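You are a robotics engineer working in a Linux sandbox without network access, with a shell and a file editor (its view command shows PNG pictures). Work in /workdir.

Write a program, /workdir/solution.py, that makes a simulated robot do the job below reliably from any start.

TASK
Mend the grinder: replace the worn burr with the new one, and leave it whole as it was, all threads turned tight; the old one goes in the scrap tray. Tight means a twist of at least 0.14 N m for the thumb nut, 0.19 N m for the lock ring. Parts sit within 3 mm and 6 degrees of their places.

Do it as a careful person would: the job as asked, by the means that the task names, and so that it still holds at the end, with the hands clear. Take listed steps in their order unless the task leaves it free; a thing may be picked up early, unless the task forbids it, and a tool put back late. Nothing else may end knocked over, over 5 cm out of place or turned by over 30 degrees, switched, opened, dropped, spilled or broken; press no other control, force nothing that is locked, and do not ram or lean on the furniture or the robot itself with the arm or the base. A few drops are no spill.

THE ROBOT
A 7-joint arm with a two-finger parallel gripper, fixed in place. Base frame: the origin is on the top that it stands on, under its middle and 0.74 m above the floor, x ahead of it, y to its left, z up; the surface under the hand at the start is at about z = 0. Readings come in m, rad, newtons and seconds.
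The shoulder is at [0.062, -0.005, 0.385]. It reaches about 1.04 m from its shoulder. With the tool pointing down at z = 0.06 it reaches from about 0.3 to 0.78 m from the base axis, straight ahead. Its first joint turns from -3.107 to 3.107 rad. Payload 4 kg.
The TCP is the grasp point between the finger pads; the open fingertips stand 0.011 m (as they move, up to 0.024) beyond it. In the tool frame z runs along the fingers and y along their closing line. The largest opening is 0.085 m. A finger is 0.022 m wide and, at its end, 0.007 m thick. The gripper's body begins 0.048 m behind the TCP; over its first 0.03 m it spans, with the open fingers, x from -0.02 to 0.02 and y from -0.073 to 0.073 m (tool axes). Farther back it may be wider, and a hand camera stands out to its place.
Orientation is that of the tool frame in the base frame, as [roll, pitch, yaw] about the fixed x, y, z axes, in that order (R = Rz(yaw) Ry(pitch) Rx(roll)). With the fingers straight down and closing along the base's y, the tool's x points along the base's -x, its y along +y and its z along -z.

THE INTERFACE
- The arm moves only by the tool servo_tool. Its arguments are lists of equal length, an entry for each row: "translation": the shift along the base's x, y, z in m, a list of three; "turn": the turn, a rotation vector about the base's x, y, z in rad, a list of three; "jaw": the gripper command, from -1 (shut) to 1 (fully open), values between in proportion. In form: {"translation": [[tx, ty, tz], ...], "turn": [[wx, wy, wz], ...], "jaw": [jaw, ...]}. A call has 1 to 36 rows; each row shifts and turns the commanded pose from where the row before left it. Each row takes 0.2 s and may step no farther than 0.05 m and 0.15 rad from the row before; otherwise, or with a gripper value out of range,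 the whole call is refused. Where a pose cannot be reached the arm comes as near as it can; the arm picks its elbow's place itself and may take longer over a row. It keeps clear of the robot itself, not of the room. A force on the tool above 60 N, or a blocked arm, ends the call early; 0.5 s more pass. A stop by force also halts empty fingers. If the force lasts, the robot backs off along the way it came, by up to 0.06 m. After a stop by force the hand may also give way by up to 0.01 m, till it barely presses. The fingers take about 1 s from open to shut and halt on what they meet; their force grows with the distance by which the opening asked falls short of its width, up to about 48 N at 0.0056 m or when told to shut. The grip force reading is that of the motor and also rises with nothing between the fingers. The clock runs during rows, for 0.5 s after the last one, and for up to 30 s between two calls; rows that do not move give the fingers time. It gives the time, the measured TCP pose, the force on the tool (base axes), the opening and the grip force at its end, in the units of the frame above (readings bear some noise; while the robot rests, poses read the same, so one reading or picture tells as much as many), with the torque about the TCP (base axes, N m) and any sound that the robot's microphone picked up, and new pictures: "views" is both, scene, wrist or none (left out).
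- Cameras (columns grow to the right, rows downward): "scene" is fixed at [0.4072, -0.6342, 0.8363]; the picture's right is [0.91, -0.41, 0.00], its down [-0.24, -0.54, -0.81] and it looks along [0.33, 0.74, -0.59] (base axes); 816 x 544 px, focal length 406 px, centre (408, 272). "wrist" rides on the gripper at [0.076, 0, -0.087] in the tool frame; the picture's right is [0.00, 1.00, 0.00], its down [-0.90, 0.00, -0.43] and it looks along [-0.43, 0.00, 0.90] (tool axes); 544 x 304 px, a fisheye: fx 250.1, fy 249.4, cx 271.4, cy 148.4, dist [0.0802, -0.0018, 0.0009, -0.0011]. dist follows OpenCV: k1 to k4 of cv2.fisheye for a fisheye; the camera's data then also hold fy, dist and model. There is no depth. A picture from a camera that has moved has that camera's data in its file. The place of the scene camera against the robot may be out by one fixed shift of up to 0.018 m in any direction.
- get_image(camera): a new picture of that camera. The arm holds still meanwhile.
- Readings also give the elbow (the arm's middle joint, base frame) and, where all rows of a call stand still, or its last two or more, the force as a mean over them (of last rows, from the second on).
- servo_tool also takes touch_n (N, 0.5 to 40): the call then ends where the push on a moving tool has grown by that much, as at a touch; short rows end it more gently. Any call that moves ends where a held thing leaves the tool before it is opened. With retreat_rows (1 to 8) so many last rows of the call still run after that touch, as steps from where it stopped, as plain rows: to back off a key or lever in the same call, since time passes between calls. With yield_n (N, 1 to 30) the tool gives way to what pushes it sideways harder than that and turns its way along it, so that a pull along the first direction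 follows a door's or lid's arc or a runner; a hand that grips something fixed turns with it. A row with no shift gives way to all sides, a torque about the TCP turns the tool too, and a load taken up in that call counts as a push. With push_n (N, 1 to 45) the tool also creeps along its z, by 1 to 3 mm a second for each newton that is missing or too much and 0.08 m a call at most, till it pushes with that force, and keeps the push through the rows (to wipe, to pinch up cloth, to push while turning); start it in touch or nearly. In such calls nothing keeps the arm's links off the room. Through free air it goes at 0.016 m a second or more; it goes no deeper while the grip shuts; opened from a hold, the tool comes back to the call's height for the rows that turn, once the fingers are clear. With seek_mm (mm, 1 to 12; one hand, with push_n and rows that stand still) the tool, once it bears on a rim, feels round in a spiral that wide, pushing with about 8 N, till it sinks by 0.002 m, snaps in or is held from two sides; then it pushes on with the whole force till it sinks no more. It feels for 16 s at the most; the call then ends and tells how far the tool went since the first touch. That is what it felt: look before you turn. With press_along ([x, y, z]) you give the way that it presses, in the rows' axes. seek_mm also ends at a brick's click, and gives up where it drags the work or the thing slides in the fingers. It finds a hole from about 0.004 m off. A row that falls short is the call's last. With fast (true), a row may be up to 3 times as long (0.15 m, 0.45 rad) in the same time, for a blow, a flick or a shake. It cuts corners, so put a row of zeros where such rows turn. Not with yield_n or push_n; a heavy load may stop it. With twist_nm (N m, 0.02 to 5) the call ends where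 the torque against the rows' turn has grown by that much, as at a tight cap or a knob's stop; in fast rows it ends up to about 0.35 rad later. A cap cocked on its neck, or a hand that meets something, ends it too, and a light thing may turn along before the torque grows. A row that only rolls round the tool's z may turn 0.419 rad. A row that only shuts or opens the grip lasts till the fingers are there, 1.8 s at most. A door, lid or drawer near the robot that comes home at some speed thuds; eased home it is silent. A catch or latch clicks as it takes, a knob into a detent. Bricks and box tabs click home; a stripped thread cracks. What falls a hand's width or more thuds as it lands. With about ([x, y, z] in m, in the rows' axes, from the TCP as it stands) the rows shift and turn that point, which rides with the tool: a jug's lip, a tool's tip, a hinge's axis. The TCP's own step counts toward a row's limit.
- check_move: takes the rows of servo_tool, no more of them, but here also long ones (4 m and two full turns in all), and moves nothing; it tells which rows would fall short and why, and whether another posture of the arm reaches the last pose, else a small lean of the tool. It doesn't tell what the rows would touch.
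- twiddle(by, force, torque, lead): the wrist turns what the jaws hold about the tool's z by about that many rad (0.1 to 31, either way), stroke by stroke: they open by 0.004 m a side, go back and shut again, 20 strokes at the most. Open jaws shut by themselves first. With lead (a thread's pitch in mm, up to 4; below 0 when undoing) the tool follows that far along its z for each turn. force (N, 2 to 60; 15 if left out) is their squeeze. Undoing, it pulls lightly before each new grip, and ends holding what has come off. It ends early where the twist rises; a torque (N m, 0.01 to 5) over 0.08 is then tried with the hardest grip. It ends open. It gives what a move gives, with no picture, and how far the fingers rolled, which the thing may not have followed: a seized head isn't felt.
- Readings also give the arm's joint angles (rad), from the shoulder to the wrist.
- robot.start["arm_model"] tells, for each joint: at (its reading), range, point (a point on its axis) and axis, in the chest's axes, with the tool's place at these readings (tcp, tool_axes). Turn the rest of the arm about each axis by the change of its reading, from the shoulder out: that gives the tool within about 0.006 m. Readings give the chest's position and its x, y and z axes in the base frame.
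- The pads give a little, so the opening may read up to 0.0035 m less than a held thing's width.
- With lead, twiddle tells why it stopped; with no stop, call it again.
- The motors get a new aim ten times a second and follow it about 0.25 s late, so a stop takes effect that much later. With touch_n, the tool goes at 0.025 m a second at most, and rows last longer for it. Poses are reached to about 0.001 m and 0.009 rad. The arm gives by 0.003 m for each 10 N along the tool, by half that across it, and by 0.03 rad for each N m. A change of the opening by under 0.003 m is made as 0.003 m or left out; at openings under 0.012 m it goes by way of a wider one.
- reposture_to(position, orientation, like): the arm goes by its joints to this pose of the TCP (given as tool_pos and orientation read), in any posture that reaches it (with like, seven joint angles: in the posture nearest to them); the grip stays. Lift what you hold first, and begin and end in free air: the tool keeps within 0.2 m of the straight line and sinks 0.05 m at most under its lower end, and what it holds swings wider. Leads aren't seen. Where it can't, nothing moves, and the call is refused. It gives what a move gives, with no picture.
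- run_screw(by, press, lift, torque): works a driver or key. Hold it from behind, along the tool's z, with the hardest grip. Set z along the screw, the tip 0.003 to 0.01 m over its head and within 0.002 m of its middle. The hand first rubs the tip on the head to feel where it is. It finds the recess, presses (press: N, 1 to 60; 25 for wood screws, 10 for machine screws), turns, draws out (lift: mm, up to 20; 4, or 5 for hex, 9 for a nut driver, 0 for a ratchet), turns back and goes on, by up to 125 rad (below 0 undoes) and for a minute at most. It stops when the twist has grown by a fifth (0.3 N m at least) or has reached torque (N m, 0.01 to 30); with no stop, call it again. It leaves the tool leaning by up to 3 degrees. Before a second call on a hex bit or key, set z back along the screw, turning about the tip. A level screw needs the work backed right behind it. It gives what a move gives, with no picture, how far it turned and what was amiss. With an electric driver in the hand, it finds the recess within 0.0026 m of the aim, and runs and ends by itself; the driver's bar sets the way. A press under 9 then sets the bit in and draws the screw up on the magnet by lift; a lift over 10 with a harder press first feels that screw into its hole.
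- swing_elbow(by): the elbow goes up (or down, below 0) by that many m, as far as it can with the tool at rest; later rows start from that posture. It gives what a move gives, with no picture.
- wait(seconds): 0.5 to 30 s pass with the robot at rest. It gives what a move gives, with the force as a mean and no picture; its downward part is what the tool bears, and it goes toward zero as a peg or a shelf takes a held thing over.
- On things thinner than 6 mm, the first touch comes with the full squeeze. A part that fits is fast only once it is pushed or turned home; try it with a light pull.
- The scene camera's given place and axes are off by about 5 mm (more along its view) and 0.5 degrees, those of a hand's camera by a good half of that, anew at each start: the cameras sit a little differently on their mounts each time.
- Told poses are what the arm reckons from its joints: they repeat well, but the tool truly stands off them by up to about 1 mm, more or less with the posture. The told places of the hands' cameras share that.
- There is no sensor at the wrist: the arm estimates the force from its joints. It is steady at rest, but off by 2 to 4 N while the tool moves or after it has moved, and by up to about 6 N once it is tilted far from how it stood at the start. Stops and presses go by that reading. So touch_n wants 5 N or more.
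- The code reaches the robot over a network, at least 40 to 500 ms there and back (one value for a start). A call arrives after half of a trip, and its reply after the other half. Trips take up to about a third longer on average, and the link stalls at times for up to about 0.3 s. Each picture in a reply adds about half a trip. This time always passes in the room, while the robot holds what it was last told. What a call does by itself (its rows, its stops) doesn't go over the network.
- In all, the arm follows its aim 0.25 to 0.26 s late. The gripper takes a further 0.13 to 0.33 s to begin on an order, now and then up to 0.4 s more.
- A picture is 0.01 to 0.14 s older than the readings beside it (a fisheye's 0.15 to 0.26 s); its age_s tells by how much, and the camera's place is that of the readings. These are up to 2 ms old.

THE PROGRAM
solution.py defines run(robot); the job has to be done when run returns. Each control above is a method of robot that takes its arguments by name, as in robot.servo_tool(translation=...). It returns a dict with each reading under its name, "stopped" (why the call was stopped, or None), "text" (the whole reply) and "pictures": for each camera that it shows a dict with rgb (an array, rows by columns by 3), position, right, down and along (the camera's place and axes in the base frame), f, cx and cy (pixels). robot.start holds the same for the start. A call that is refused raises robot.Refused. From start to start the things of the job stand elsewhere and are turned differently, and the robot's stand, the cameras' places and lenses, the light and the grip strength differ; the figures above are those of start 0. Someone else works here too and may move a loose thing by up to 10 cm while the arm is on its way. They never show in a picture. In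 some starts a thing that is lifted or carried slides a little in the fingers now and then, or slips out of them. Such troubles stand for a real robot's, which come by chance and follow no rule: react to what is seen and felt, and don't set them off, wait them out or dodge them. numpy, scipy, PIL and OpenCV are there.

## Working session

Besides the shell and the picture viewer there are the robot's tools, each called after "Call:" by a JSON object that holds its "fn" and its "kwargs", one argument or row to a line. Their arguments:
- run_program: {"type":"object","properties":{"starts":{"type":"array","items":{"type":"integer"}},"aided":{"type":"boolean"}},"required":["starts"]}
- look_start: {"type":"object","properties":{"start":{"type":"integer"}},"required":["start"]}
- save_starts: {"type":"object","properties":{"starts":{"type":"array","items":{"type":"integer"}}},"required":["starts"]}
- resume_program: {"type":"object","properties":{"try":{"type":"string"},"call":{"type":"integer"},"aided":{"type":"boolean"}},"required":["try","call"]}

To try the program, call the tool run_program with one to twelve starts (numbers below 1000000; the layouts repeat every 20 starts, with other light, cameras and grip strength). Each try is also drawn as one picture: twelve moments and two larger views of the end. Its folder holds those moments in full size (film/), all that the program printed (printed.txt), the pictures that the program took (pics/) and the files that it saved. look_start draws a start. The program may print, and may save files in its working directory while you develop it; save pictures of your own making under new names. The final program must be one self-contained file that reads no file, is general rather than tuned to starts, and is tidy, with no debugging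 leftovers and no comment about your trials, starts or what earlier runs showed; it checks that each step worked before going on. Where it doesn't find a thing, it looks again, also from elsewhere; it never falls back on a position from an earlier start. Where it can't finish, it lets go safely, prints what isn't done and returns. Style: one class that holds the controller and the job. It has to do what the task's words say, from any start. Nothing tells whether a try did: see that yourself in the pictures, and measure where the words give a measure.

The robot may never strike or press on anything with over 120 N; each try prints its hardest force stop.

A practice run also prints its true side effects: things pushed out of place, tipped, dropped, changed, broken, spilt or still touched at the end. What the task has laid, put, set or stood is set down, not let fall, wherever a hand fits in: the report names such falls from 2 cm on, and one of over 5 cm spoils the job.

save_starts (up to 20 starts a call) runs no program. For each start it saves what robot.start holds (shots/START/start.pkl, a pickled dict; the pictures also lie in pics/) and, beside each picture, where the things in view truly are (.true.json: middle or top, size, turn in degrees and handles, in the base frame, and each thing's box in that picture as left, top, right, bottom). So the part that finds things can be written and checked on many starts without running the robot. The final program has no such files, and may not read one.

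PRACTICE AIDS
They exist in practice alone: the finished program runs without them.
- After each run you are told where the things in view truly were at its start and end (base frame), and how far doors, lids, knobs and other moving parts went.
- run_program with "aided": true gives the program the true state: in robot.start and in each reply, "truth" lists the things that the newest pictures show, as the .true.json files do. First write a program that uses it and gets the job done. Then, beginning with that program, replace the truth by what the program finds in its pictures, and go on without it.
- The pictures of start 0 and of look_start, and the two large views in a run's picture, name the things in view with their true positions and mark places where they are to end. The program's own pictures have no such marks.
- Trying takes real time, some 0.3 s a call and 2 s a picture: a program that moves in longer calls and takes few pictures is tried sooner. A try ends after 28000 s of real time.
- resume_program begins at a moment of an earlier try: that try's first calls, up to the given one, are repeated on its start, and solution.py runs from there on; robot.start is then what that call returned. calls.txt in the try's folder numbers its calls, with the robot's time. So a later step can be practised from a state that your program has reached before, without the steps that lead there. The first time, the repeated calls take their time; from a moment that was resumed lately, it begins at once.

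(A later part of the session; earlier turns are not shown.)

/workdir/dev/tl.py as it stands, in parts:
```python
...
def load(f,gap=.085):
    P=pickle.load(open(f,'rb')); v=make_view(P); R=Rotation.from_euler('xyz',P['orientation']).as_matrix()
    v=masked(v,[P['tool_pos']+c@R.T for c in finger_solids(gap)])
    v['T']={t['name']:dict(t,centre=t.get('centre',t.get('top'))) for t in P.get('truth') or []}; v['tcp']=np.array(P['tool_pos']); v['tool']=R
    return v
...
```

```bash
cd /workdir && sed -n 520,900p solution.py
```

```text
                    self.aim, self.aim_axes = at(path[row][0], self.position[2]), path[row][1]
                else:
                    self.aim, self.aim_axes = self.position, self.axes
                if self.held and "left the tool" in stop:
                    self.lose(path[max(row - 4, 0)][0])
                if look:
                    self.look()
                return stop
        return None

    def line(self, position, axes=None, step=0.03):
        """Poses along a straight line from the commanded one."""
        shift = position - self.aim
        turn = np.zeros(3) if axes is None else Rotation.from_matrix(axes @ self.aim_axes.T).as_rotvec()
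        only_rolls = not shift.any() and length(np.cross(turn, self.aim_axes[:, 2])) < 1e-6
        rows = int(np.ceil(max(length(shift) / step, length(turn) / (0.24 if only_rolls else 0.14), 1)))
        return [(self.aim + shift * share, Rotation.from_rotvec(turn * share).as_matrix() @ self.aim_axes)
                for share in np.arange(1, rows + 1) / rows]

    def move(self, position, axes=None, step=0.03, **options):
        return self.follow(self.line(position, axes, step), **options)

    def shift(self, by, step=0.03, **options):
        return self.move(self.aim + by, step=step, **options)

    def trim(self, level=False):
        """In free air, put half of what the hand stands off its commanded pose down to that pose."""
        self.aim = (self.aim + self.position) / 2
        if level:
            self.aim_axes = Rotation.from_matrix([self.aim_axes, self.axes]).mean().as_matrix()

    def look(self):
        self.accept(self.robot.servo_tool(translation=[[0, 0, 0]], turn=[[0, 0, 0]], views="wrist",
                                          jaw=[float(np.clip(2 * self.jaw / MAX_OPENING - 1, -1, 1))]))
        return self.view

    def set_jaw(self, opening, look=False):
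        self.jaw = opening
        self.follow([(self.aim, self.aim_axes)], look=look)

    def rise(self, height):
        above = at(self.aim, height)
        return self.move(above, tool_axes(above, self.roll)) if self.aim[2] < height - 0.005 else None

    def sweep(self, position, roll):
        """Poses that lead round the base from the commanded one."""
        ends = [np.array([bearing(p), length(p[:2] - SHOULDER[:2]), p[2], r])
                for p, r in ((self.aim, self.roll), (position, roll))]
        change = ends[1] - ends[0]
        turn = abs(change[0] + change[3]) + 2 * abs(lean_for(position) - lean_for(self.aim))
        rows = np.linspace(*ends, int(max(length(change[:3] * [0.8, 1, 1]) / 0.03, turn / 0.12)) + 2)[1:]
        points = [at(SHOULDER[:2] + radius * unit(angle), height) for angle, radius, height, _ in rows]
        poses = [(point, tool_axes(point, row[3])) for point, row in zip(points, rows)]
        return self.line(*poses[0], step=0.045) + poses[1:]

    def travel(self, position, roll, look=False):
        """Go up, round the base to above position and down to it. False if a held part was lost."""
        laden, height = self.holding(), max(position[2], self.cruise)
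        if laden and self.room_at([point[:2] for point, _ in self.sweep(position, roll)]).min() < 0.06:
            height = TRAVEL_HEIGHT
        stop = self.rise(height)
        if not stop:
            self.trim(level=True)
            stop = self.follow(self.sweep(at(position, height), roll), look=look and position[2] == height)
        if not stop and position[2] < height:
            stop = self.move(position, tool_axes(position, roll), look=look)
        if laden and not self.holding():
            return False
        if stop:
            raise RuntimeError(f"the arm was stopped on its way ({stop})")
        return True

    def reposture(self, position, roll):
        """Go through free air to a pose with the elbow up and the wrist in the middle of its range."""
        axes = tool_axes(position, roll)
        try:
            self.accept(self.robot.reposture_to(
                position=position.tolist(), orientation=Rotation.from_matrix(axes).as_euler("xyz").tolist(),
                like=[float(bearing(position)), 0.5, 0.0, 1.8, 0.0, 0.85, float(roll)]))
            self.aim, self.aim_axes = self.position, self.axes
        except self.robot.Refused:
            self.travel(position, roll)

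    def lose(self, place):
        """Note that the held part got away at about that place."""
        self.lying[self.held.name] = at(place, 0)
        self.fallen[self.held.name] = 0.0
        self.held = None

    def holding(self):
        """Whether the part is still between the fingers."""
        if self.held and (abs(self.gap - self.held.width) > 0.0028 or self.gap < self.jaw + 0.0015):
            self.lose(self.position)
        return self.held is not None

    def lower(self, foot_height, step, force=6):
        """Lower the held part till its foot is at that height; true if it touched before."""
        depth = self.foot[2] - foot_height
        return self.holding() and depth > step and bool(self.shift(-UP * depth, step, touch_n=force))

    def release(self, part):
        """Open the fingers and draw them up clear of the part."""
        self.set_jaw(part.opening)
        self.held = None
        self.shift(UP * 0.03, 0.015, look=True)

    # Getting to know the bench

    def find_grinder(self):
        """Go over red things, then along the whole table, till the lid shows on a red body."""
        scene = make_view(self.robot.start["pictures"]["scene"])
        guesses = red_spots(scene) + red_spots(self.view)
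        guesses += [SHOULDER[:2] + 0.55 * unit(angle) for angle in np.linspace(-1.8, 1.8, 7)]
        for guess in guesses:
            for _ in range(2):
                self.reposture(at(guess, SURVEY_HEIGHT), 0.0)
                places, scores = rim_scores(self.look(), at(guess, LID.seat), 0.16, LID.rims)
                for place, _ in peaks(places, scores, 0.35, 0.02, 3):
                    ring = at(place + 0.038 * unit(np.linspace(0, 2 * np.pi, 60))[None], BODY_TOP)
                    if redness(sample(self.view, ring)[0]).mean() > 0.2:
                        return place
                nearby = [spot for spot in red_spots(self.view) if length(spot - guess) < 0.3]
                if not nearby:
                    break
                guess = nearby[0] + 0.04 * unit(bearing(nearby[0]))
        raise RuntimeError("the grinder was not found")

    def calibrate(self, views, target, search):
        """Find the camera's mounting error and the grinder's axis from views of a fitted part."""
        top = target.seat + target.top
        spread = np.array([0.004, 0.004, 0.007, 0.006, 0.006, 0.006])

        def misses(state, sightings):
            centre = np.r_[state[6:8], top + state[8]]
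            pixels = [project(remounted(told, state[:6]), centre) - pixel for told, pixel in sightings]
            return np.r_[np.ravel(pixels) / 0.25, state[:6] / spread, state[8] / 0.0003]

        for half in (search, 0.004, 0.002):
            sightings = []
            for view in views:
                seen = remounted(view["told"], self.mount_error)
                foot, score = locate(seen, at(self.axis, target.seat), half, target)
                if score > 0.45:
                    sightings.append((view["told"], project(seen, at(foot, top))))
            if len(sightings) < 3:
                raise RuntimeError(f"the {target.name} does not show on the grinder")
            fit = optimize.least_squares(misses, np.r_[self.mount_error, self.axis, 0], args=(sightings,),
                                         x_scale=0.001, loss="soft_l1")
            self.mount_error, self.axis = fit.x[:6], fit.x[6:8]

    def views_round(self, place, heights):
        """Pictures from over a place with the camera on three sides of it, at each of the heights."""
        views = []
        for roll in (0.0, 2.09, -2.09):
            for height in heights:
                position = at(place, height)
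                if abs(roll - self.roll) > 3:
                    self.move(position, tool_axes(position, 0.0))
                self.move(position, tool_axes(position, roll), look=True)
                views.append(self.view)
            heights = heights[::-1]
        return views

    def survey(self):
        """Locate the grinder, calibrate the hand camera and map the table."""
        self.axis = self.find_grinder()
        views = self.views_round(self.axis, [SURVEY_HEIGHT, 0.29])
        told = [view["told"] for view in views]
        positions = np.array([view["reply"]["tool_pos"] for view in views])
        turns = Rotation.from_euler("xyz", [view["reply"]["orientation"] for view in views])
        arms = np.array([camera["position"] for camera in told]) - positions
        place = turns.inv().apply(arms).mean(0)
        self.mount = place, (turns.inv() * Rotation.from_matrix([camera["axes"] for camera in told])).mean().as_matrix()
        self.bias = (arms - turns.apply(place)).mean(0)
        self.calibrate(views, LID, 0.025)

        views = [remounted(camera, self.mount_error) for camera in told]
        self.column, certainty = column_direction(views, self.axis)
        if certainty < 0.3:
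            raise RuntimeError("the grinder's body does not show")
        self.wood = wood_tone(views, self.axis)
        self.table = grid(self.axis, 0.52, 0.004)
        middle, yaw, score = locate_tray(views, self.axis, 0.45, self.wood)
        if score > 0.35:
            self.tray = middle, yaw
        bare = np.any([ndimage.uniform_filter(1.0 * (is_wood(colour, self.wood) & seen), 15) > 0.75
                       for colour, seen in (sample(view, at(self.table, 0)) for view in views)], 0)
        known = (self.from_grinder(self.table) < 0.025) | (self.from_tray(self.table) < 0.015)
        blocked = ndimage.binary_opening(~bare & ~known, iterations=3)
        blocked |= box_distance(self.table, (0.02, 0), 0.0, (0.23, 0.32)) < 0
        self.room = ndimage.distance_transform_edt(np.pad(~blocked[1:-1, 1:-1], 1)) * 0.004
        spots = pale_spots(views, self.table, NEW_BURR.top, self.wood)
        spots *= (self.from_grinder(self.table) > 0.01) & (self.from_tray(self.table) > 0) & (self.room > 0.015)
        guesses = [(pale + max(rim_scores(view, at(place, 0), 0.008, NEW_BURR.rims)[1].max() for view in views), *place)
                   for place, pale in peaks(self.table, spots, -1.0, 0.03, 8)]
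        self.lying[NEW_BURR.name] = at(max(guesses)[1:], 0)

    def from_grinder(self, places):
        """Distance from the grinder's base plate and the tabs that it is screwed down by."""
        middle = self.axis + 0.04 * unit(self.column)
        return np.minimum(*(box_distance(places, middle, self.column, size) for size in ((0.19, 0.1), (0.15, 0.15))))

    def from_tray(self, places):
        return box_distance(places, *self.tray, TRAY_SIZE) if self.tray else np.ones(np.shape(places)[:-1])

    def room_at(self, places):
        cells = (np.asarray(places)[..., ::-1] - self.table[0, 0, ::-1]) / 0.004
        return ndimage.map_coordinates(self.room, np.moveaxis(np.atleast_2d(cells), -1, 0), order=1)

    def solids(self, part):
        """Corners of the grinder and of the parts other than this one."""
        boxes = [((0.2, 0.11), 0.025), ((0.16, 0.16), 0.005), ((0.185, 0.095), BODY_TOP + 0.005)]
        solids = [box_corners(self.axis + 0.04 * unit(self.column), self.column, *box) for box in boxes]
        return solids + [part_corners(other, self.lying.get(other.name, at(self.axis, other.seat)))
                         for other in STACK + [NEW_BURR] if other is not part]

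    def shying(self, place, rolls):
        """For each roll, the turn that leans the hand clear of the grinder's body while it grips at a place."""
        away = place[:2] - self.axis
        away = away - np.clip(away @ unit(self.column), 0, 0.095) * unit(self.column)
        ahead, aside = (unit(bearing(place) + rolls + angle) @ away / length(away) for angle in (0, np.pi / 2))
        leans = np.max([(0.052 - length(away) - x * ahead + y * np.abs(aside)) / z for x, y, z in HAND_CORNERS], 0)
        return np.multiply.outer(np.maximum(leans, 0), np.cross(UP, at(away, 0)) / length(away))

    def best_roll(self, place, wanted=None, insist=1.0):
        """The roll that keeps camera and fingers clear at a place on the table, near a wanted line if any."""
        rolls = np.linspace(-MAX_ROLL, MAX_ROLL, 251)
        ahead, aside = unit(bearing(place) + rolls), unit(bearing(place) + rolls + np.pi / 2)
        others = [foot[:2] for foot in [*self.lying.values(), *self.cluttered] if length(foot[:2] - place[:2]) > 0.02]
        cost = 0.3 * np.abs(rolls) + 20 * np.abs(lean_for(at(place, 0.04)) * np.sin(rolls))
        cost += 30 * length(self.shying(place, rolls))
        if wanted is not None:
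            cost += insist * np.abs(wrap(bearing(place) + rolls - wanted, np.pi))
        for x, y, radius in ((0.085, 0, 0.03), (-0.05, 0, 0.025), (0, 0.05, 0.025), (0, -0.05, 0.025)):
            centres = place[:2] + x * ahead + y * aside
            clear = np.minimum(self.room_at(centres), np.maximum(self.from_grinder(centres), 0))
            if y:
                clear = np.min([clear] + [length(centres - other) - 0.01 for other in others], 0)
            cost += 2000 * np.minimum(clear - radius - 0.025, 0) ** 2
        return rolls[cost.argmin()]

    def grip_axes(self, position, roll):
        """The tool's axes for a grip near the table."""
        turn = self.shying(position, roll)
        return Rotation.from_rotvec(turn / max(length(turn) / 0.55, 1)).as_matrix() @ tool_axes(position, roll)

    def free_place(self):
        """A place on bare table, in easy reach and away from everything else."""
        others = [foot[:2] for foot in self.lying.values()] + self.cluttered
        margins = [self.room - 0.11, self.from_grinder(self.table) - 0.11, self.from_tray(self.table) - 0.07,
                   0.15 - np.abs(length(self.table - SHOULDER[:2]) - 0.48)]
        margin = np.min(margins + [length(self.table - other) - 0.11 for other in others], 0)
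        place, merit = peaks(self.table, 30 * np.minimum(margin, 0) - length(self.table - self.axis), -np.inf, 1, 1)[0]
        if merit < -1.7:
            raise RuntimeError("there is no free place on the table")
        return place

    # Parts on the table

    def lookouts(self, near):
        """Places to look at: near itself, then widening rings round it as far as they are on the table and in reach."""
        rings = [near[:2] + radius * unit(angle) for radius, count in ((0.13, 6), (0.28, 10), (0.42, 14))
                 for angle in np.linspace(0, 2 * np.pi, count, endpoint=False)]
        return [near[:2]] + [place for place in rings
                             if self.room_at(place)[0] > 0.02 and length(place - SHOULDER[:2]) < 0.92]

    def vantage(self, place):
        """The point nearest to a place at which the upright hand is free to turn."""
        in_reach = np.abs(length(self.table - SHOULDER[:2]) - 0.47) < 0.2
        free = self.table[in_reach & (self.room > 0.11) & (self.from_grinder(self.table) > 0.055)]
        if not len(free):
            raise RuntimeError("there is no room on the table")
        return free[length(free - place[:2]).argmin()]

    def perch(self, place, roll):
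        """Look down at a place from its vantage point, with open fingers."""
        above, self.jaw = at(self.vantage(place), SEARCH_HEIGHT), MAX_OPENING
        if length(above - self.position) < 0.015:
            self.follow(self.sweep(above, roll), look=True)
            return
        twisted = np.any(np.abs(self.reply["joint angles"])[[2, 4]] > [1.6, 1.3])
        if twisted or self.room_at([point[:2] for point, _ in self.sweep(above, roll)]).min() < 0.1:
            self.over_grinder(0.0)
        if twisted:
            self.reposture(self.aim, 0.0)
        self.travel(above, roll, look=True)

    def feel_to(self, position, axes):
        """Turn the hand, then go by touch to a pose near the table and look. Returns why it stopped, or None."""
        return self.move(self.aim, axes) or self.move(position, step=0.005, look=True, touch_n=8)

    def spot(self, part, near, half, least):
        """The foot of the part if the newest picture shows it, that clear at least, within half of near."""
        places, scores = rim_scores(self.view, near, half, part.rims)
        others = [foot for name, foot in self.lying.items() if name != part.name]
        for place, _ in peaks(places, scores, least * part.clarity, 0.01, 6):
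            if self.from_grinder(place) > -0.03 and all(length(place - other[:2]) > 0.025 for other in others):
                foot = fit_rims(self.view, at(place, near[2]), part.rims)
                if half < 0.02 or has_face(self.view, foot, part):
                    return foot
        return None

    def glance(self, part, near):
        """Look at near and return the foot of the part if it stands upright about there, else None."""
        self.perch(near, self.best_roll(near))
        if length(near[:2] - self.aim[:2]) > 0.03:
            toward, _ = Rotation.align_vectors([near - self.aim], [self.aim_axes[:, 2]])
            self.move(self.aim, Rotation.from_rotvec(toward.as_rotvec() / 2).as_matrix() @ self.aim_axes, look=True)
        foot = self.spot(part, near, 0.012, 0.7)
        return self.spot(part, near, 0.13, 0.78) if foot is None else foot

    def inspect(self, part, place, half):
        """Look at a place from three sides. Returns the likeliest fits of the part within half of it, best first."""
        self.perch(place, 0.0)
        views, tiles = self.views_round(self.aim, [SEARCH_HEIGHT]), grid(place, half, 0.04).reshape(-1, 2)
        others = [foot[:2] for name, foot in self.lying.items() if name != part.name] + [self.axis]
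        fits = [fit for fit in (standing_fit(views, part, tile) for tile in tiles)
                if fit.score > 0.9 and length(fit.place - others).min() > 0.04]
        if not any(fit.score > 1.1 for fit in fits):
            views = [masked(view, self.solids(part)) for view in views]
            fits += [fit for fit in (lying_fit(views, part, tile) for tile in tiles)
                     if fit.score > 0.82 and self.from_tray(fit.place) > 0.008]
        return sorted((fit for fit in fits if self.room_at(fit.place)[0] > 0.01), key=lambda fit: -fit.score)[:3]

    def search(self, part, near, ignored):
        """Look farther and farther round near till the part clearly shows in some posture. Returns its best fit."""
        best, checked = NO_FIT, list(ignored)
        for lookout in self.lookouts(near):
            for guess in self.inspect(part, lookout, 0.08):
                if all(length(guess.place - place) > 0.025 for place in checked):
                    checked.append(guess.place)
                    best = max([best] + self.inspect(part, guess.place, 0.0), key=lambda fit: fit.score)
                    if best.score > (1.15 if best.yaw is None or part.radius > 0.02 else 1.3):
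                        return best
        if best.score < 1:
            raise RuntimeError(f"the {part.name} was not found on the table")
        return best

    def find(self, part):
        """Go to a loose part and return its foot, standing it up first if it has fallen over."""
        missed = []
        foot = None if part.name in self.fallen else self.glance(part, self.lying[part.name])
        for _ in range(8):
            if foot is not None:
                self.lying[part.name] = foot
                return foot
            _, place, tilt, yaw = self.search(part, self.lying[part.name], missed[1:])
            self.lying[part.name] = at(place, 0)
            tilt = tilt or self.fallen.get(part.name)
            if not tilt:
                foot = self.glance(part, at(place, 0))
                foot = at(place, 0) if foot is None else foot
            elif not self.stand_up(part, place, tilt, yaw):
                missed.append(place)
        raise RuntimeError(f"the {part.name} could not be stood upright")

    def clear_lane(self, part):
        """Free a strip of table that points away from the base, for the hand to lean in; returns where to turn."""
        outward = unit(np.radians(np.arange(-150, 150)))
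        lanes = SHOULDER[:2] + outward[:, None] * (TURNING_RADIUS + np.linspace(-0.3, 0.1, 11))[:, None]
        margin = np.min([self.from_grinder(lanes).min(1) - 0.075, self.room_at(lanes[:, 2:]).min(1) - 0.085,
                         self.from_tray(lanes[:, 5:]).min(1) - 0.05], 0)
        in_the_way = [(other, length(lanes[:, 4:] - self.lying[other.name][:2]).min(1) < other.radius + 0.07)
                      for other in STACK + [NEW_BURR] if other is not part and other.name in self.lying]
        best = np.argmax(np.minimum(200 * margin, 5 * margin) - sum(blocks for _, blocks in in_the_way))
        if margin[best] < -0.025:
            raise RuntimeError(f"there is no room to turn the {part.name} over")
        self.cluttered += list(lanes[best, 4:])
        for other, blocks in in_the_way:
            if blocks[best] and self.glance(other, self.lying[other.name]) is not None:
                self.deliver(other, self.park)
        self.cluttered = [place for place in self.cluttered if length(lanes[best] - place).min() > 0]
        return SHOULDER[:2] + TURNING_RADIUS * outward[best]

    def seize(self, part, middle, axes):
        """Come down on a part that is not upright, take it across its middle and lift it. False on a miss."""
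        reach = 0.024 - np.clip(min(part.radius, part.height / 2) - 0.0075, 0, 0.012)
        grip = at(middle, max(middle[2], 0.0085)) - reach * axes[:, 2]
        self.jaw = opening = min(2 * part.radius + 0.03, MAX_OPENING)
        grip[2] = max(grip[2], -np.min(np.vstack(finger_solids(opening)) @ axes[2]))
        if self.feel_to(grip + UP * 0.07, axes) or self.feel_to(grip, axes):
```

```bash
cd /workdir && sed -n 900,1288p solution.py
```

```text
        if self.feel_to(grip + UP * 0.07, axes) or self.feel_to(grip, axes):
            return False
        self.set_jaw(part.squeeze)
        if self.gap < max(part.radius * 1.3, self.jaw + 0.0015):
            self.set_jaw(opening)
            return False
        self.held = SimpleNamespace(**dict(vars(part), width=self.gap, opening=opening))
        self.grasp, self.upright = (at(middle, 0) - self.position) @ self.axes, UP @ self.axes
        self.shift(UP * 0.04, 0.008)
        return self.holding()

    def stand_up(self, part, place, tilt, yaw):
        """Take a fallen part to a clear place and right it there by quarter turns. False if it could not be taken."""
        station = self.clear_lane(part)
        roll = self.best_roll(place, yaw, insist=100)
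        self.perch(place, roll)
        if not self.seize(part, at(place, middle_height(part, tilt)), self.grip_axes(at(place, 0.06), roll)):
            return False
        leans = TURNING_LEANS[::1 if yaw is None or np.cos(yaw - self.heading) > 0 else -1]
        self.fallen[part.name] = 0.0
        if self.travel(at(station, 0.12), 0.0, look=True) and self.set_down(self.held, at(station, 0)):
            for angle in [tilt] if tilt < np.pi else [tilt, np.radians(part.tilts[0])]:
                before, after = (tool_axes(station, 0.0, lean) for lean in leans)
                if not self.seize(part, at(station, middle_height(part, angle)), before):
                    break
                arm = (self.foot + UP * middle_height(part, angle) - self.position) @ before
                self.move(self.aim + (before - after) @ arm, after, step=0.001)
                if self.holding():
                    self.shift(-UP * 0.07, 0.002, touch_n=6)
                self.release(self.held or part)
            self.move(at(station, 0.12), step=0.015)
            self.move(at(station, TRAVEL_HEIGHT), tool_axes(station, 0.0, 0.0), 0.015)
            self.reposture(at(station, TRAVEL_HEIGHT), 0.0)
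        return True

    def close_on(self, part, foot):
        """Shut the fingers on a part and measure where it sits in them. False if it is not held."""
        self.set_jaw(part.squeeze, look=True)
        self.held = part
        if not self.holding():
            self.set_jaw(part.opening)
            return False
        seen, score = locate(self.view, foot, 0.003, part)
        self.grasp = ((seen if score > 0.6 else foot) - self.position) @ self.axes * [1, 0, 1]
        self.upright = UP @ self.axes
        self.lying.pop(part.name, None)
        return True

    def pick(self, part):
        """Find a part on the table and lift it. False if it got away."""
        foot = self.find(part)
        roll = self.best_roll(foot, tab_direction(self.view, foot) if part is RING_BURR else None)
        if length(self.vantage(foot) - self.position[:2]) > 0.015 or abs(roll - self.roll) > 0.2:
            self.perch(foot, roll)
        self.jaw = part.opening
        axes = self.grip_axes(foot + UP * (part.hold + 0.04), roll)
        lean = length(axes[:2, 2])
        reach = UP * (part.hold - 0.02 + 0.011 * lean) - 0.02 * axes[:, 2]
        for above in (0.03, 0.0):
            if self.feel_to(foot + reach + UP * above, axes):
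                self.cluttered.append(foot[:2] + 0.05 * axes[:2, 1])
                return False
            seen, score = locate(self.view, foot, 0.008, part)
            if score < np.interp(length(seen - foot), [0.001, 0.004], [0.3, 0.55]):
                return False
            foot = seen
        if part is RING_BURR and part.name in self.fallen and lean < 0.02 and tabs_on_top(self.view, foot):
            self.fallen[part.name] = np.pi
            return False
        if not self.close_on(part, foot):
            return False
        self.shift(UP * 0.03, 0.008)
        return self.holding()

    def set_down(self, part, foot):
        """Lower the held part to a place, let go once it bears on it. False if it was lost before."""
        self.follow_slide()
        if self.holding():
            self.shift(foot + UP * 0.025 - self.foot, 0.02)
        touched = any(self.lower(foot[2] - 0.012, 0.002) and self.foot[2] < foot[2] + 0.004 + 0.008 * tries
                      for tries in range(4))
        if not self.holding():
            return False
        if not touched:
            raise RuntimeError(f"the {part.name} could not be set down")
        self.lying[part.name] = at(self.foot, foot[2])
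        self.release(part)
        return True

    def park(self, part):
        """Stand the held part on a free place of the table. False if it was lost on the way."""
        for _ in range(5):
            place = self.free_place()
            if not self.travel(at(place, self.cruise), self.best_roll(place), look=True):
                return False
            colour, seen = sample(masked(self.view, [part_corners(part, self.foot)]), at(grid(place, 0.04, 0.002), 0))
            if ndimage.binary_opening(~is_wood(colour, self.wood) & seen, iterations=3).sum() < 40:
                tipped, _ = Rotation.align_vectors([UP], [self.aim_axes @ self.upright])
                self.move(at(self.aim, 0.12), tipped.as_matrix() @ self.aim_axes, look=True)
                return self.set_down(part, at(place, 0))
            self.cluttered.append(place)
        raise RuntimeError(f"no free place was found for the {part.name}")

    def find_tray(self):
        """Go over the tray and measure its place anew. False if the held part was lost on the way."""
        for place in map(self.vantage, self.lookouts(self.tray[0] if self.tray else self.axis)):
            for _ in range(4):
                if not self.travel(at(place, self.cruise), self.best_roll(place), look=True):
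                    return False
                middle, yaw, score = locate_tray([self.view], place, 0.15, self.wood)
                if score < 0.35:
                    break
                self.tray = middle, yaw
                if length(middle - place) < 0.015:
                    return True
                place = middle
        raise RuntimeError("the scrap tray was not found")

    def scrap(self, part):
        """Stand the held part in the tray and see that it is there."""
        for _ in range(4):
            if not self.find_tray():
                break
            above = at(self.tray[0], 0.12)
            self.move(above, tool_axes(above, self.roll), look=True)
            middle, _, score = locate_tray([self.view], above, 0.1, self.wood)
            if score > 0.25 and length(middle - above[:2]) < 0.02:
                break
        placed = self.holding() and self.set_down(part, at(self.tray[0], TRAY_FLOOR))
        self.find_tray()
        if placed and self.from_tray(self.lying[part.name][:2]) < -0.015:
            return True
        places = grid(self.tray[0], 0.08, 0.002)
        rusty = tints(sample(self.view, at(places, TRAY_RIM / 2))[0], self.wood)[0] > 0.15
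        return (rusty & (self.from_tray(places) < -0.008)).sum() > 60

    # Work on the grinder

    def work_roll(self, turn=0.0):
        """The roll over the grinder at which the hand heads across its body, or that much off it."""
        return wrap(self.column + np.pi / 2 + turn - bearing(self.axis), np.pi)

    def over_grinder(self, roll, look=False):
        """Travel to over the axis. False if the held part was lost on the way."""
        return self.travel(at(self.axis, self.cruise), roll, look=look)

    def ease_down(self, place, heights):
        """Bring the held part's foot, or else the TCP, down over place in steps that each correct its aim."""
        stop = self.move(at(place, heights[0]) - self.foot + self.position, step=0.02)
        for height in heights[1:]:
            if stop:
                break
            if height < heights[1]:
                self.trim()
            goal = at(place, height) - self.foot + self.position
            stop = self.move(goal, step=max(0.001, (self.aim[2] - goal[2]) / 5), look=True, touch_n=8)
            self.follow_slide()
        return not stop

    def surround(self, part, foot, roll):
        """Put the open fingers round a part on the grinder."""
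        self.jaw = part.opening
        self.over_grinder(roll)
        return self.ease_down(foot, foot[2] + part.hold + np.array([0.025, 0.003, 0.0]))

    def foot_height(self, part, expected, tolerance, least=0.5):
        """The height of a part on the grinder's axis in the newest picture, or None if it is not about there."""
        seen, score = locate(self.view, at(self.axis, expected), tolerance, part)
        foot = sighted_over(self.view, seen, part, self.axis)
        return foot[2] if score > least and length(foot[:2] - self.axis) < 0.0025 else None

    def stroke(self, part, height, way, **options):
        """Take a fresh grip on a threaded part and turn it up (way 1) or down (way -1).

        height is where its foot is expected. Returns where it was seen and why the turn stopped.
        """
        self.set_jaw(part.width + 0.011)
        grip = at(self.axis, height + part.hold)
        for roll in (self.roll, -way * STROKE / 2):
            self.move(grip, tool_axes(grip, roll))
        self.trim(level=True)
        self.move(grip, tool_axes(grip, -way * STROKE / 2), look=True)
        seen = self.foot_height(part, height, 0.004)
        self.set_jaw(part.squeeze if way < 0 else 0.0)
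        self.held = part
        if not self.holding():
            return None, None
        return seen, self.move(grip, tool_axes(grip, way * STROKE / 2), **options)

    def unscrew(self, part, height):
        """Turn a part up its thread till a light pull lifts it. Returns the height of its foot then."""
        advance, offset = part.pitch * STROKE / (2 * np.pi), None
        for _ in range(int(2 * (part.rest - part.seat) / advance) + 6):
            seen, _ = self.stroke(part, height, 1)
            if seen is not None:
                offset = seen - height if offset is None else offset
                height = (height + seen - offset) / 2
            height = min(height + advance, part.rest + 0.0005)
            if self.holding() and height > part.rest - 0.0005 and not self.shift(UP * 0.005, 0.001, touch_n=6):
                return self.position[2] - part.hold
        self.set_jaw(part.opening)
        raise RuntimeError(f"the {part.name} did not come off its thread")

    def take_off(self, part, foot):
        """Grip a part on the grinder, undo it if it is on its thread and lift it. False if it got away."""
        threaded = part.pitch and foot[2] < part.rest + 0.002
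        if not self.surround(part, foot, -STROKE / 2 if threaded else self.work_roll()):
            return False
        if threaded:
            foot = at(self.axis, self.unscrew(part, foot[2]))
        if part is RING_BURR and foot[2] == part.seat:
            self.slots = np.clip(wrap(tab_direction(self.view, foot) - self.column - np.pi / 2, np.pi), -0.15, 0.15)
        if not self.close_on(part, foot):
            return False
        self.shift(UP * max(part.entry + 0.012 - foot[2], 0.012), 0.004)
        return self.holding()

    def on_grinder(self, part):
        """The foot of a part that shows on its guide from two sides or is felt on its seat, else None."""
        self.jaw = MAX_OPENING
        self.over_grinder(self.roll)
        position, views = at(self.axis, max(part.entry, SHAFT_TOP) + part.hold + 0.03), []
        for roll in (-0.8, 0.8):
            self.move(position, tool_axes(position, roll), look=True)
            views.append(self.view)
        fits = []
        for height in np.arange(part.seat, part.entry + 0.004, 0.001):
            (one, first), (other, second) = (locate(view, at(self.axis, height), 0.008, part) for view in views)
            fits.append((min(first, second) - 50 * length(one - other), *(one + other) / 2))
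        if max(fits)[0] > 0.55:
            return np.array(max(fits)[1:])
        seat = at(self.axis, part.seat)
        felt = self.surround(part, seat, self.work_roll()) and self.close_on(part, seat)
        self.release(part)
        return seat if felt else None

    def follow_slide(self):
        """If the newest picture shows that the held part has slid in the fingers, note where it is now."""
        if not self.holding():
            return
        sightings = [locate(self.view, self.foot - UP * drop, 0.002, self.held) for drop in np.arange(-1, 8) * 0.004]
        seen, score = max(sightings, key=lambda sighting: sighting[1] - 5 * length(sighting[0] - self.foot))
        foot = sighted_over(self.view, seen, self.held, self.foot)
        if score > 0.6 and length(foot - self.foot) > 0.0016:
            self.grasp = (foot - self.position) @ self.axes * [1, 0, 1]

    def insert(self, part):
        """Feel the held part onto its guide and down to its stop. False if it will not go."""
        if part is RING_BURR:
            tries = [(0.0, turn) for turn in (0.0, 0.04, -0.04, 0.0, 0.08, -0.08)]
        else:
            tries = [(radius * unit(angle), 0.0) for radius, count in ((0.0, 2), (0.0007, 4), (0.0014, 6))
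                     for angle in self.heading + np.linspace(0, 2 * np.pi, count, endpoint=False)]
        heights, axes = part.entry + np.array([0.025, 0.009, 0.007, 0.005, 0.003, 0.0015]), self.aim_axes
        for aside, turn in tries:
            self.move(self.aim + UP * (heights[0] - self.foot[2]), rolled(axes, turn), step=0.015, look=True)
            self.follow_slide()
            if not self.holding():
                return False
            self.ease_down(self.axis + aside, heights)
            if not (self.lower(part.entry - 0.004, 0.001) or self.lower(part.rest + 0.004, 0.002)):
                self.lower(part.rest - 0.006, 0.001)
            if part.rest + 0.0012 < self.foot[2] < part.entry - 0.003:
                self.lower(part.rest - 0.004, 0.0015, force=10)
            self.look()
            if not self.holding():
                return False
            seen = self.foot_height(part, self.foot[2], 0.005, least=0.6) or self.foot[2]
            if min(seen, self.foot[2]) < part.rest + (0.0012 if part is NUT else 0.0025) and seen < part.rest + 0.003:
                return True
            perched = at(self.foot, np.clip(self.foot[2], SHAFT_TOP - 0.0015, SHAFT_TOP))
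            seen, score = locate(self.view, perched, 0.004, part)
            if score > 0.6 and part.entry == SHAFT_TOP and self.foot[2] > SHAFT_TOP - 0.004:
                self.grasp = (seen - self.position) @ self.axes * [1, 0, 1]
            self.shift(UP * (heights[1] - self.foot[2]), 0.003)
        return False

    def tighten(self, part):
        """Nudge a part round till the twist that goes as the fingers open is time and again well over its torque."""
        proofs = 0
        self.set_jaw(part.width + 0.011)
        for nudges in range(30):
            self.set_jaw(part.squeeze)
            self.move(self.aim, rolled(self.aim_axes, -0.05))
            twist = self.reply["moment"][2]
            self.set_jaw(part.width + 0.011)
            proofs += twist - self.reply["moment"][2] > 1.4 * part.torque
            if proofs == 3 or nudges >= 7 * (proofs + 1):
                break
        return proofs == 3

    def screw_down(self, part):
        """Turn the held part, which rests on its thread, till it is down on its seat and tight."""
        advance = part.pitch * STROKE / (2 * np.pi)
        middle = self.aim + self.aim_axes @ self.grasp
        turns = [rolled(self.aim_axes, -STROKE * share) for share in np.arange(1, 25) / 24]
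        self.follow([(middle - UP * advance * (1 + k / 24) - turn @ self.grasp, turn) for k, turn in enumerate(turns)])
        height = part.rest - advance
        for _ in range(int((part.rest - part.seat) / advance) + 10):
            seen, stop = self.stroke(part, height, -1, twist_nm=1.7 * part.torque)
            if not self.holding():
                return False
            height = (height + (seen or height)) / 2 - advance * (0.5 - self.roll / STROKE)
            if height < part.seat + (0.002 if stop else -0.0005) and self.tighten(part):
                return True
            height = max(height, part.seat - 0.0005)
        return False

    def fit(self, part):
        """Put the held part into its place and see that it sits there."""
        self.look()
        self.follow_slide()
        if not self.holding() or length(self.upright[:2]) > 0.02:
            return False
        turn = self.slots - tab_direction(self.view, self.foot) + self.heading if part is RING_BURR else 0.0
        if not self.over_grinder(STROKE / 2 if part.pitch else self.work_roll(turn), look=True):
            return False
        self.follow_slide()
        if not self.insert(part):
            return False
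        if part is NUT and part.name in self.fallen and self.foot[2] < part.rest - 0.003:
            self.fallen[part.name] = np.pi  # only a nut that is on its head slides over the thread
            self.shift(UP * 0.025, 0.003)
            return False
        tight = not part.pitch or self.screw_down(part)
        self.release(part)
        height = self.foot_height(part, part.seat, 0.002, least=0.35)
        if tight and (height is None or height > part.seat + 0.0025):
            foot = self.on_grinder(part)
            return foot is not None and foot[2] < part.seat + 0.0025
        return tight

    # The job

    def retrieve(self, part):
        """Get a part into the hand from wherever it stands or has fallen."""
        near = self.lying.setdefault(part.name, at(self.position, 0))
        foot = self.on_grinder(part) if length(near[:2] - self.axis) < 0.06 else None
        return self.pick(part) if foot is None else self.take_off(part, foot)

    def deliver(self, part, put):
        """Have put() place the part; after a miss, take a fresh grip on it and try again."""
        for _ in range(6):
            if not (self.holding() or self.retrieve(part)):
                continue
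            if put(part):
                return
            if self.holding():
                self.park(part)
        raise RuntimeError(f"the {part.name} could not be put in its place")

    def remove(self, part):
        """Take a part off the grinder and put it away. The bared nut first gives the axis more finely."""
        if part is NUT:
            self.jaw = MAX_OPENING
            self.over_grinder(0.0)
            self.calibrate(self.views_round(self.axis, [0.25, 0.205]), NUT, 0.004)
        if not self.take_off(part, at(self.axis, part.seat)):
            self.lying[part.name] = at(self.axis, 0)
        self.deliver(part, self.scrap if part is WORN_BURR else self.park)

    def withdraw(self):
        """Stand down whatever is still held, and take the hand up and clear."""
        try:
            if self.holding():
                self.park(self.held)
        finally:
            self.rise(TRAVEL_HEIGHT)

    def mend(self):
        """Do the steps in their order, tell what is left undone, and clear the hand."""
        steps = [("survey the bench", self.survey), ("find the new burr", lambda: self.find(NEW_BURR))]
        steps += [(f"take off the {p.name}", lambda p=p: self.remove(p)) for p in STACK + [WORN_BURR]]
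        steps += [(f"fit the {p.name}", lambda p=p: self.deliver(p, self.fit)) for p in [NEW_BURR] + STACK[::-1]]
        try:
            while steps:
                steps[0][1]()
                steps.pop(0)
            print("The grinder is whole with its new burr, and the worn one is in the scrap tray.")
        except (RuntimeError, self.robot.Refused) as trouble:
            print(f"Stopped: {trouble}. Not done: {', '.join(name for name, _ in steps)}.")
        try:
            self.withdraw()
        except (RuntimeError, self.robot.Refused) as trouble:
            print(f"The hand could not be cleared: {trouble}.")


def run(robot):
    Mender(robot).mend()
```

```bash
cd /workdir; cat runs/031_start316/pics/328_wrist.json; echo; cat > mont.py <<'E'
import sys,glob,cv2,numpy as np,json
run,a,b=sys.argv[1],int(sys.argv[2]),int(sys.argv[3])
fs=[f for f in sorted(glob.glob(run+'/pics/*_wrist.png')) if a<=int(f.split('/')[-1].split('_')[0])<=b]
ims=[]
for f in fs:
    im=cv2.imread(f); j=json.load(open(f[:-3]+'json'))
    im=cv2.resize(im,None,fx=.75,fy=.75,interpolation=cv2.INTER_AREA)
    cv2.putText(im,f.split('/')[-1][:3]+' '+str(np.round(j['position'],3)),(4,14),0,.45,(255,255,255),1)
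    ims.append(im)
while len(ims)%4: ims.append(ims[0]*0)
cv2.imwrite('/tmp/m.png',np.vstack([np.hstack(ims[i:i+4]) for i in range(0,len(ims),4)]))
print(len(fs))
E
python3 mont.py runs/031_start316 265 308
```

```text
{"position": [0.5672, 0.2684, 0.3122], "right": [-0.0071, -1.0, -0.0048], "down": [-0.9015, 0.0044, 0.4327], "along": [-0.4327, 0.0074, -0.9015], "f": 250.1, "cx": 271.4, "cy": 148.4, "fy": 249.4, "dist": [0.0802, -0.0018, 0.0009, -0.0011], "model": "fisheye", "age_s": 0.193}
18
```

View /tmp/m.png

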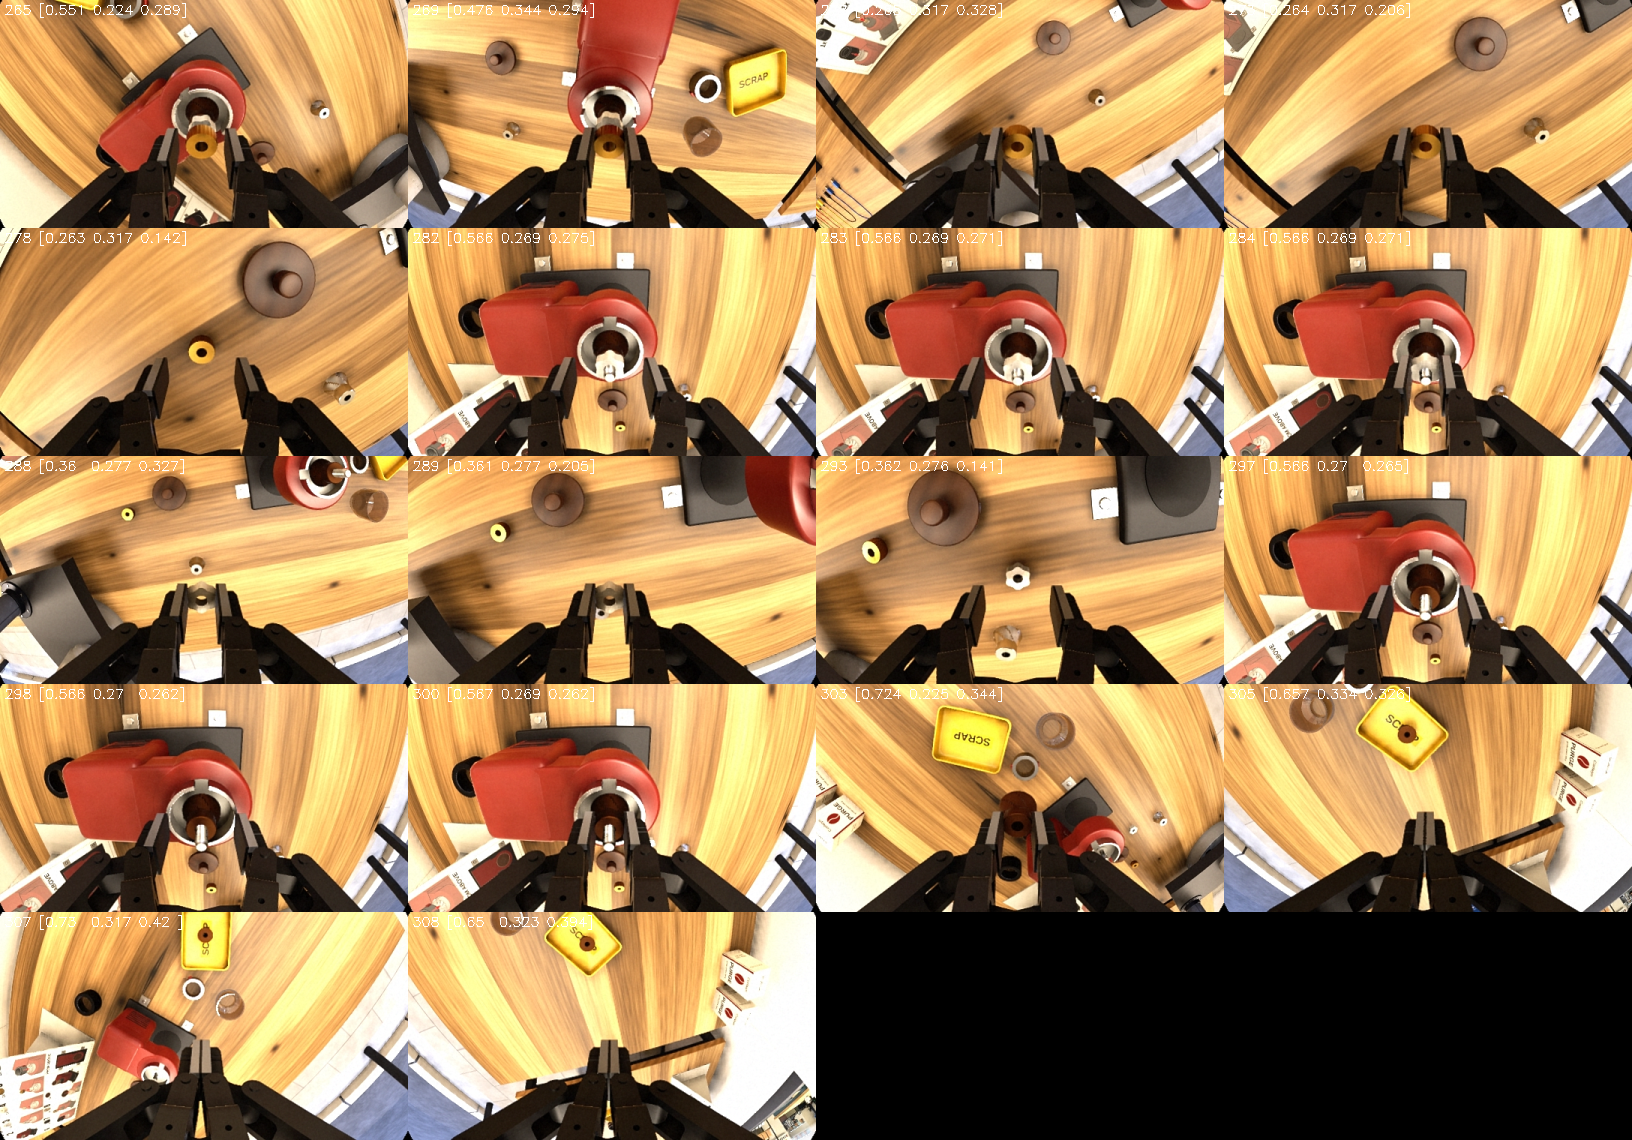

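```bash
cd /workdir; cat runs/030_start311/printed.txt; ls runs/030_start311/pics | grep wrist.png | cut -d_ -f1 | tr '\n' ' '; tail -3 runs/030_start311/calls.txt; cat slips.py; python3 slips.py runs/026* runs/027* runs/029* 2>&1 | tail -60
```

```text
Stopped: the new burr was not found on the table. Not done: fit the new burr, fit the feeder, fit the thumb nut, fit the ring burr, fit the lock ring, fit the hopper, fit the lid.
000 003 004 005 006 008 010 012 016 021 022 023 027 029 034 039 041 042 046 047 053 058 060 064 072 080 087 094 103 107 111 112 117 122 123 124 128 129 134 137 139 140 141 143 144 149 150 154 161 168 175 181 188 194 201 208 214 221 227 234 240 248 255 260 263 264 268 273 274 275 278 279 284 288 289 290 294 295 299 301 303 305 308 309 311 313 314 317 318 319 321 325 326 327 329 333 334 335 337 338 339 340 342 346 347 348 350 353 354 355 358 361 362 363 365 369 370 371 373 376 377 378 381 384 385 386 388 392 393 394 396 399 400 401 403 407 408 409 411 414 415 416 418 422 423 424 426 430 431 432 435 438 439 440 442 445 447 448 450 453 454 455 457 460 462 463 465 468 469 470 472 475 477 478 480 483 484 485 487 491 493 494 496 497 498 499 501 505 506 507 509 450 1134.5 s servo_tool
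451 1137.4 s servo_tool
452 1146.7 s servo_tool
"""every slip: where the hand was, how fast it went, where the part ended"""
from dev.tl import *
for run in sys.argv[1:]:
    C=calls(log(run)); held=None
    for e in C:
        if e['stopped'] and 'left the tool' in e['stopped'] and held and 'stroke' not in e['stack']:
            nm=TN.get(held,held); t=next((f['now'][nm] for f in C[e['n']+3:] if nm in f['now']),None); tr=np.array(e['args']['translation'])
            print(run[2:],e['n'],held,e['stack'][-1],'z%.2f'%e['tool_pos'][2],'v%.2f'%(length(tr[:,:2]).max()*5),'axis %.2f'%length(np.array(e['tool_pos'][:2])-e['st']['axis']),'-> d %.2f f%.3f tilt %d'%(length(np.array(t['centre'][:2])-e['tool_pos'][:2]),t['foot_top_z'][0],t['tilt']) if t else 'gone')
        for r in e['rets']: held=r['held']
Traceback (most recent call last):
  File "/workdir/slips.py", line 2, in <module>
    from dev.tl import *
  File "/workdir/dev/tl.py", line 4, in <module>
    from mont import mont
  File "/workdir/mont.py", line 2, in <module>
    run,a,b=sys.argv[1],int(sys.argv[2]),int(sys.argv[3])
                        ~~~^^^^^^^^^^^^^
ValueError: invalid literal for int() with base 10: 'runs/026_start201'
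```

```bash
cd /workdir; mv mont.py mpic.py; ls __pycache__ | head -20; grep -n "mont(" *.py dev/*.py | head -12; cat dev/tl.py
```

```text
pics.py:10:mont(L,'v/a.png',3 if sys.argv[1]=='f' else 4)
t14.py:12:mont(L,'v/a.png',3)
t17.py:14:mont(L,'v/a.png',4)
t6.py:31:mont(L,'v/a.png',6)
import pickle,glob,sys
sys.path.insert(0,'/workdir/dev'); sys.path.insert(0,'/workdir')
from p1 import *
from mont import mont
np.set_printoptions(precision=2,suppress=True,linewidth=220)
def load(f,gap=.085):
    P=pickle.load(open(f,'rb')); v=make_view(P); R=Rotation.from_euler('xyz',P['orientation']).as_matrix()
    v=masked(v,[P['tool_pos']+c@R.T for c in finger_solids(gap)])
    v['T']={t['name']:dict(t,centre=t.get('centre',t.get('top'))) for t in P.get('truth') or []}; v['tcp']=np.array(P['tool_pos']); v['tool']=R
    return v
def u8(a): return np.uint8(np.clip(a,0,255))
def log(run): return pickle.load(open(f'/workdir/runs/{run}/log.pkl','rb'))
def calls(L):
    """calls with the state that followed them and the latest truth"""
    out=[]; T={}; st=None
    for i,e in enumerate(L):
        if e['kind']=='call':
            now={t['name']:dict(t,centre=t.get('centre',t.get('top'))) for t in e.get('truth') or []}
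            T=dict(T,**now); e['T']=T; e['now']=now; e['st']=st; e['rets']=[]; out.append(e)
        else:
            st=e['state']; out[-1]['rets'].append(e)
    return out
def view(e,err=None):
    P=dict(e['pic'],rgb=cv2.imdecode(np.frombuffer(e['pic']['rgb'],np.uint8),1)); v=make_view(P); st=e['st'] or {}
    R=Rotation.from_euler('xyz',e['orientation']).as_matrix(); p=np.array(e['tool_pos'])
    if st.get('mount') is not None: R=v['axes']@st['mount'][1].T; p=v['position']-R@st['mount'][0]
    v['clear']=np.pad(v['clear'][2:-24,14:-14],((2,24),(14,14)))
    w=masked(remounted(v,st.get('mount_error',np.zeros(6)) if err is None else err),[p+c@R.T for c in finger_solids(e['finger_gap'])])
    return dict(w,tcp=p,tool=R,rgb=P['rgb'],told=dict(v,clear=w['clear']))
TN={'lid':'hopper lid','hopper':'bean hopper','feeder':'bean feeder'}ls: cannot access '__pycache__': No such file or directory
```

```bash
cd /workdir && python3 mpic.py runs/030_start311 305 338
```

```text
19
```

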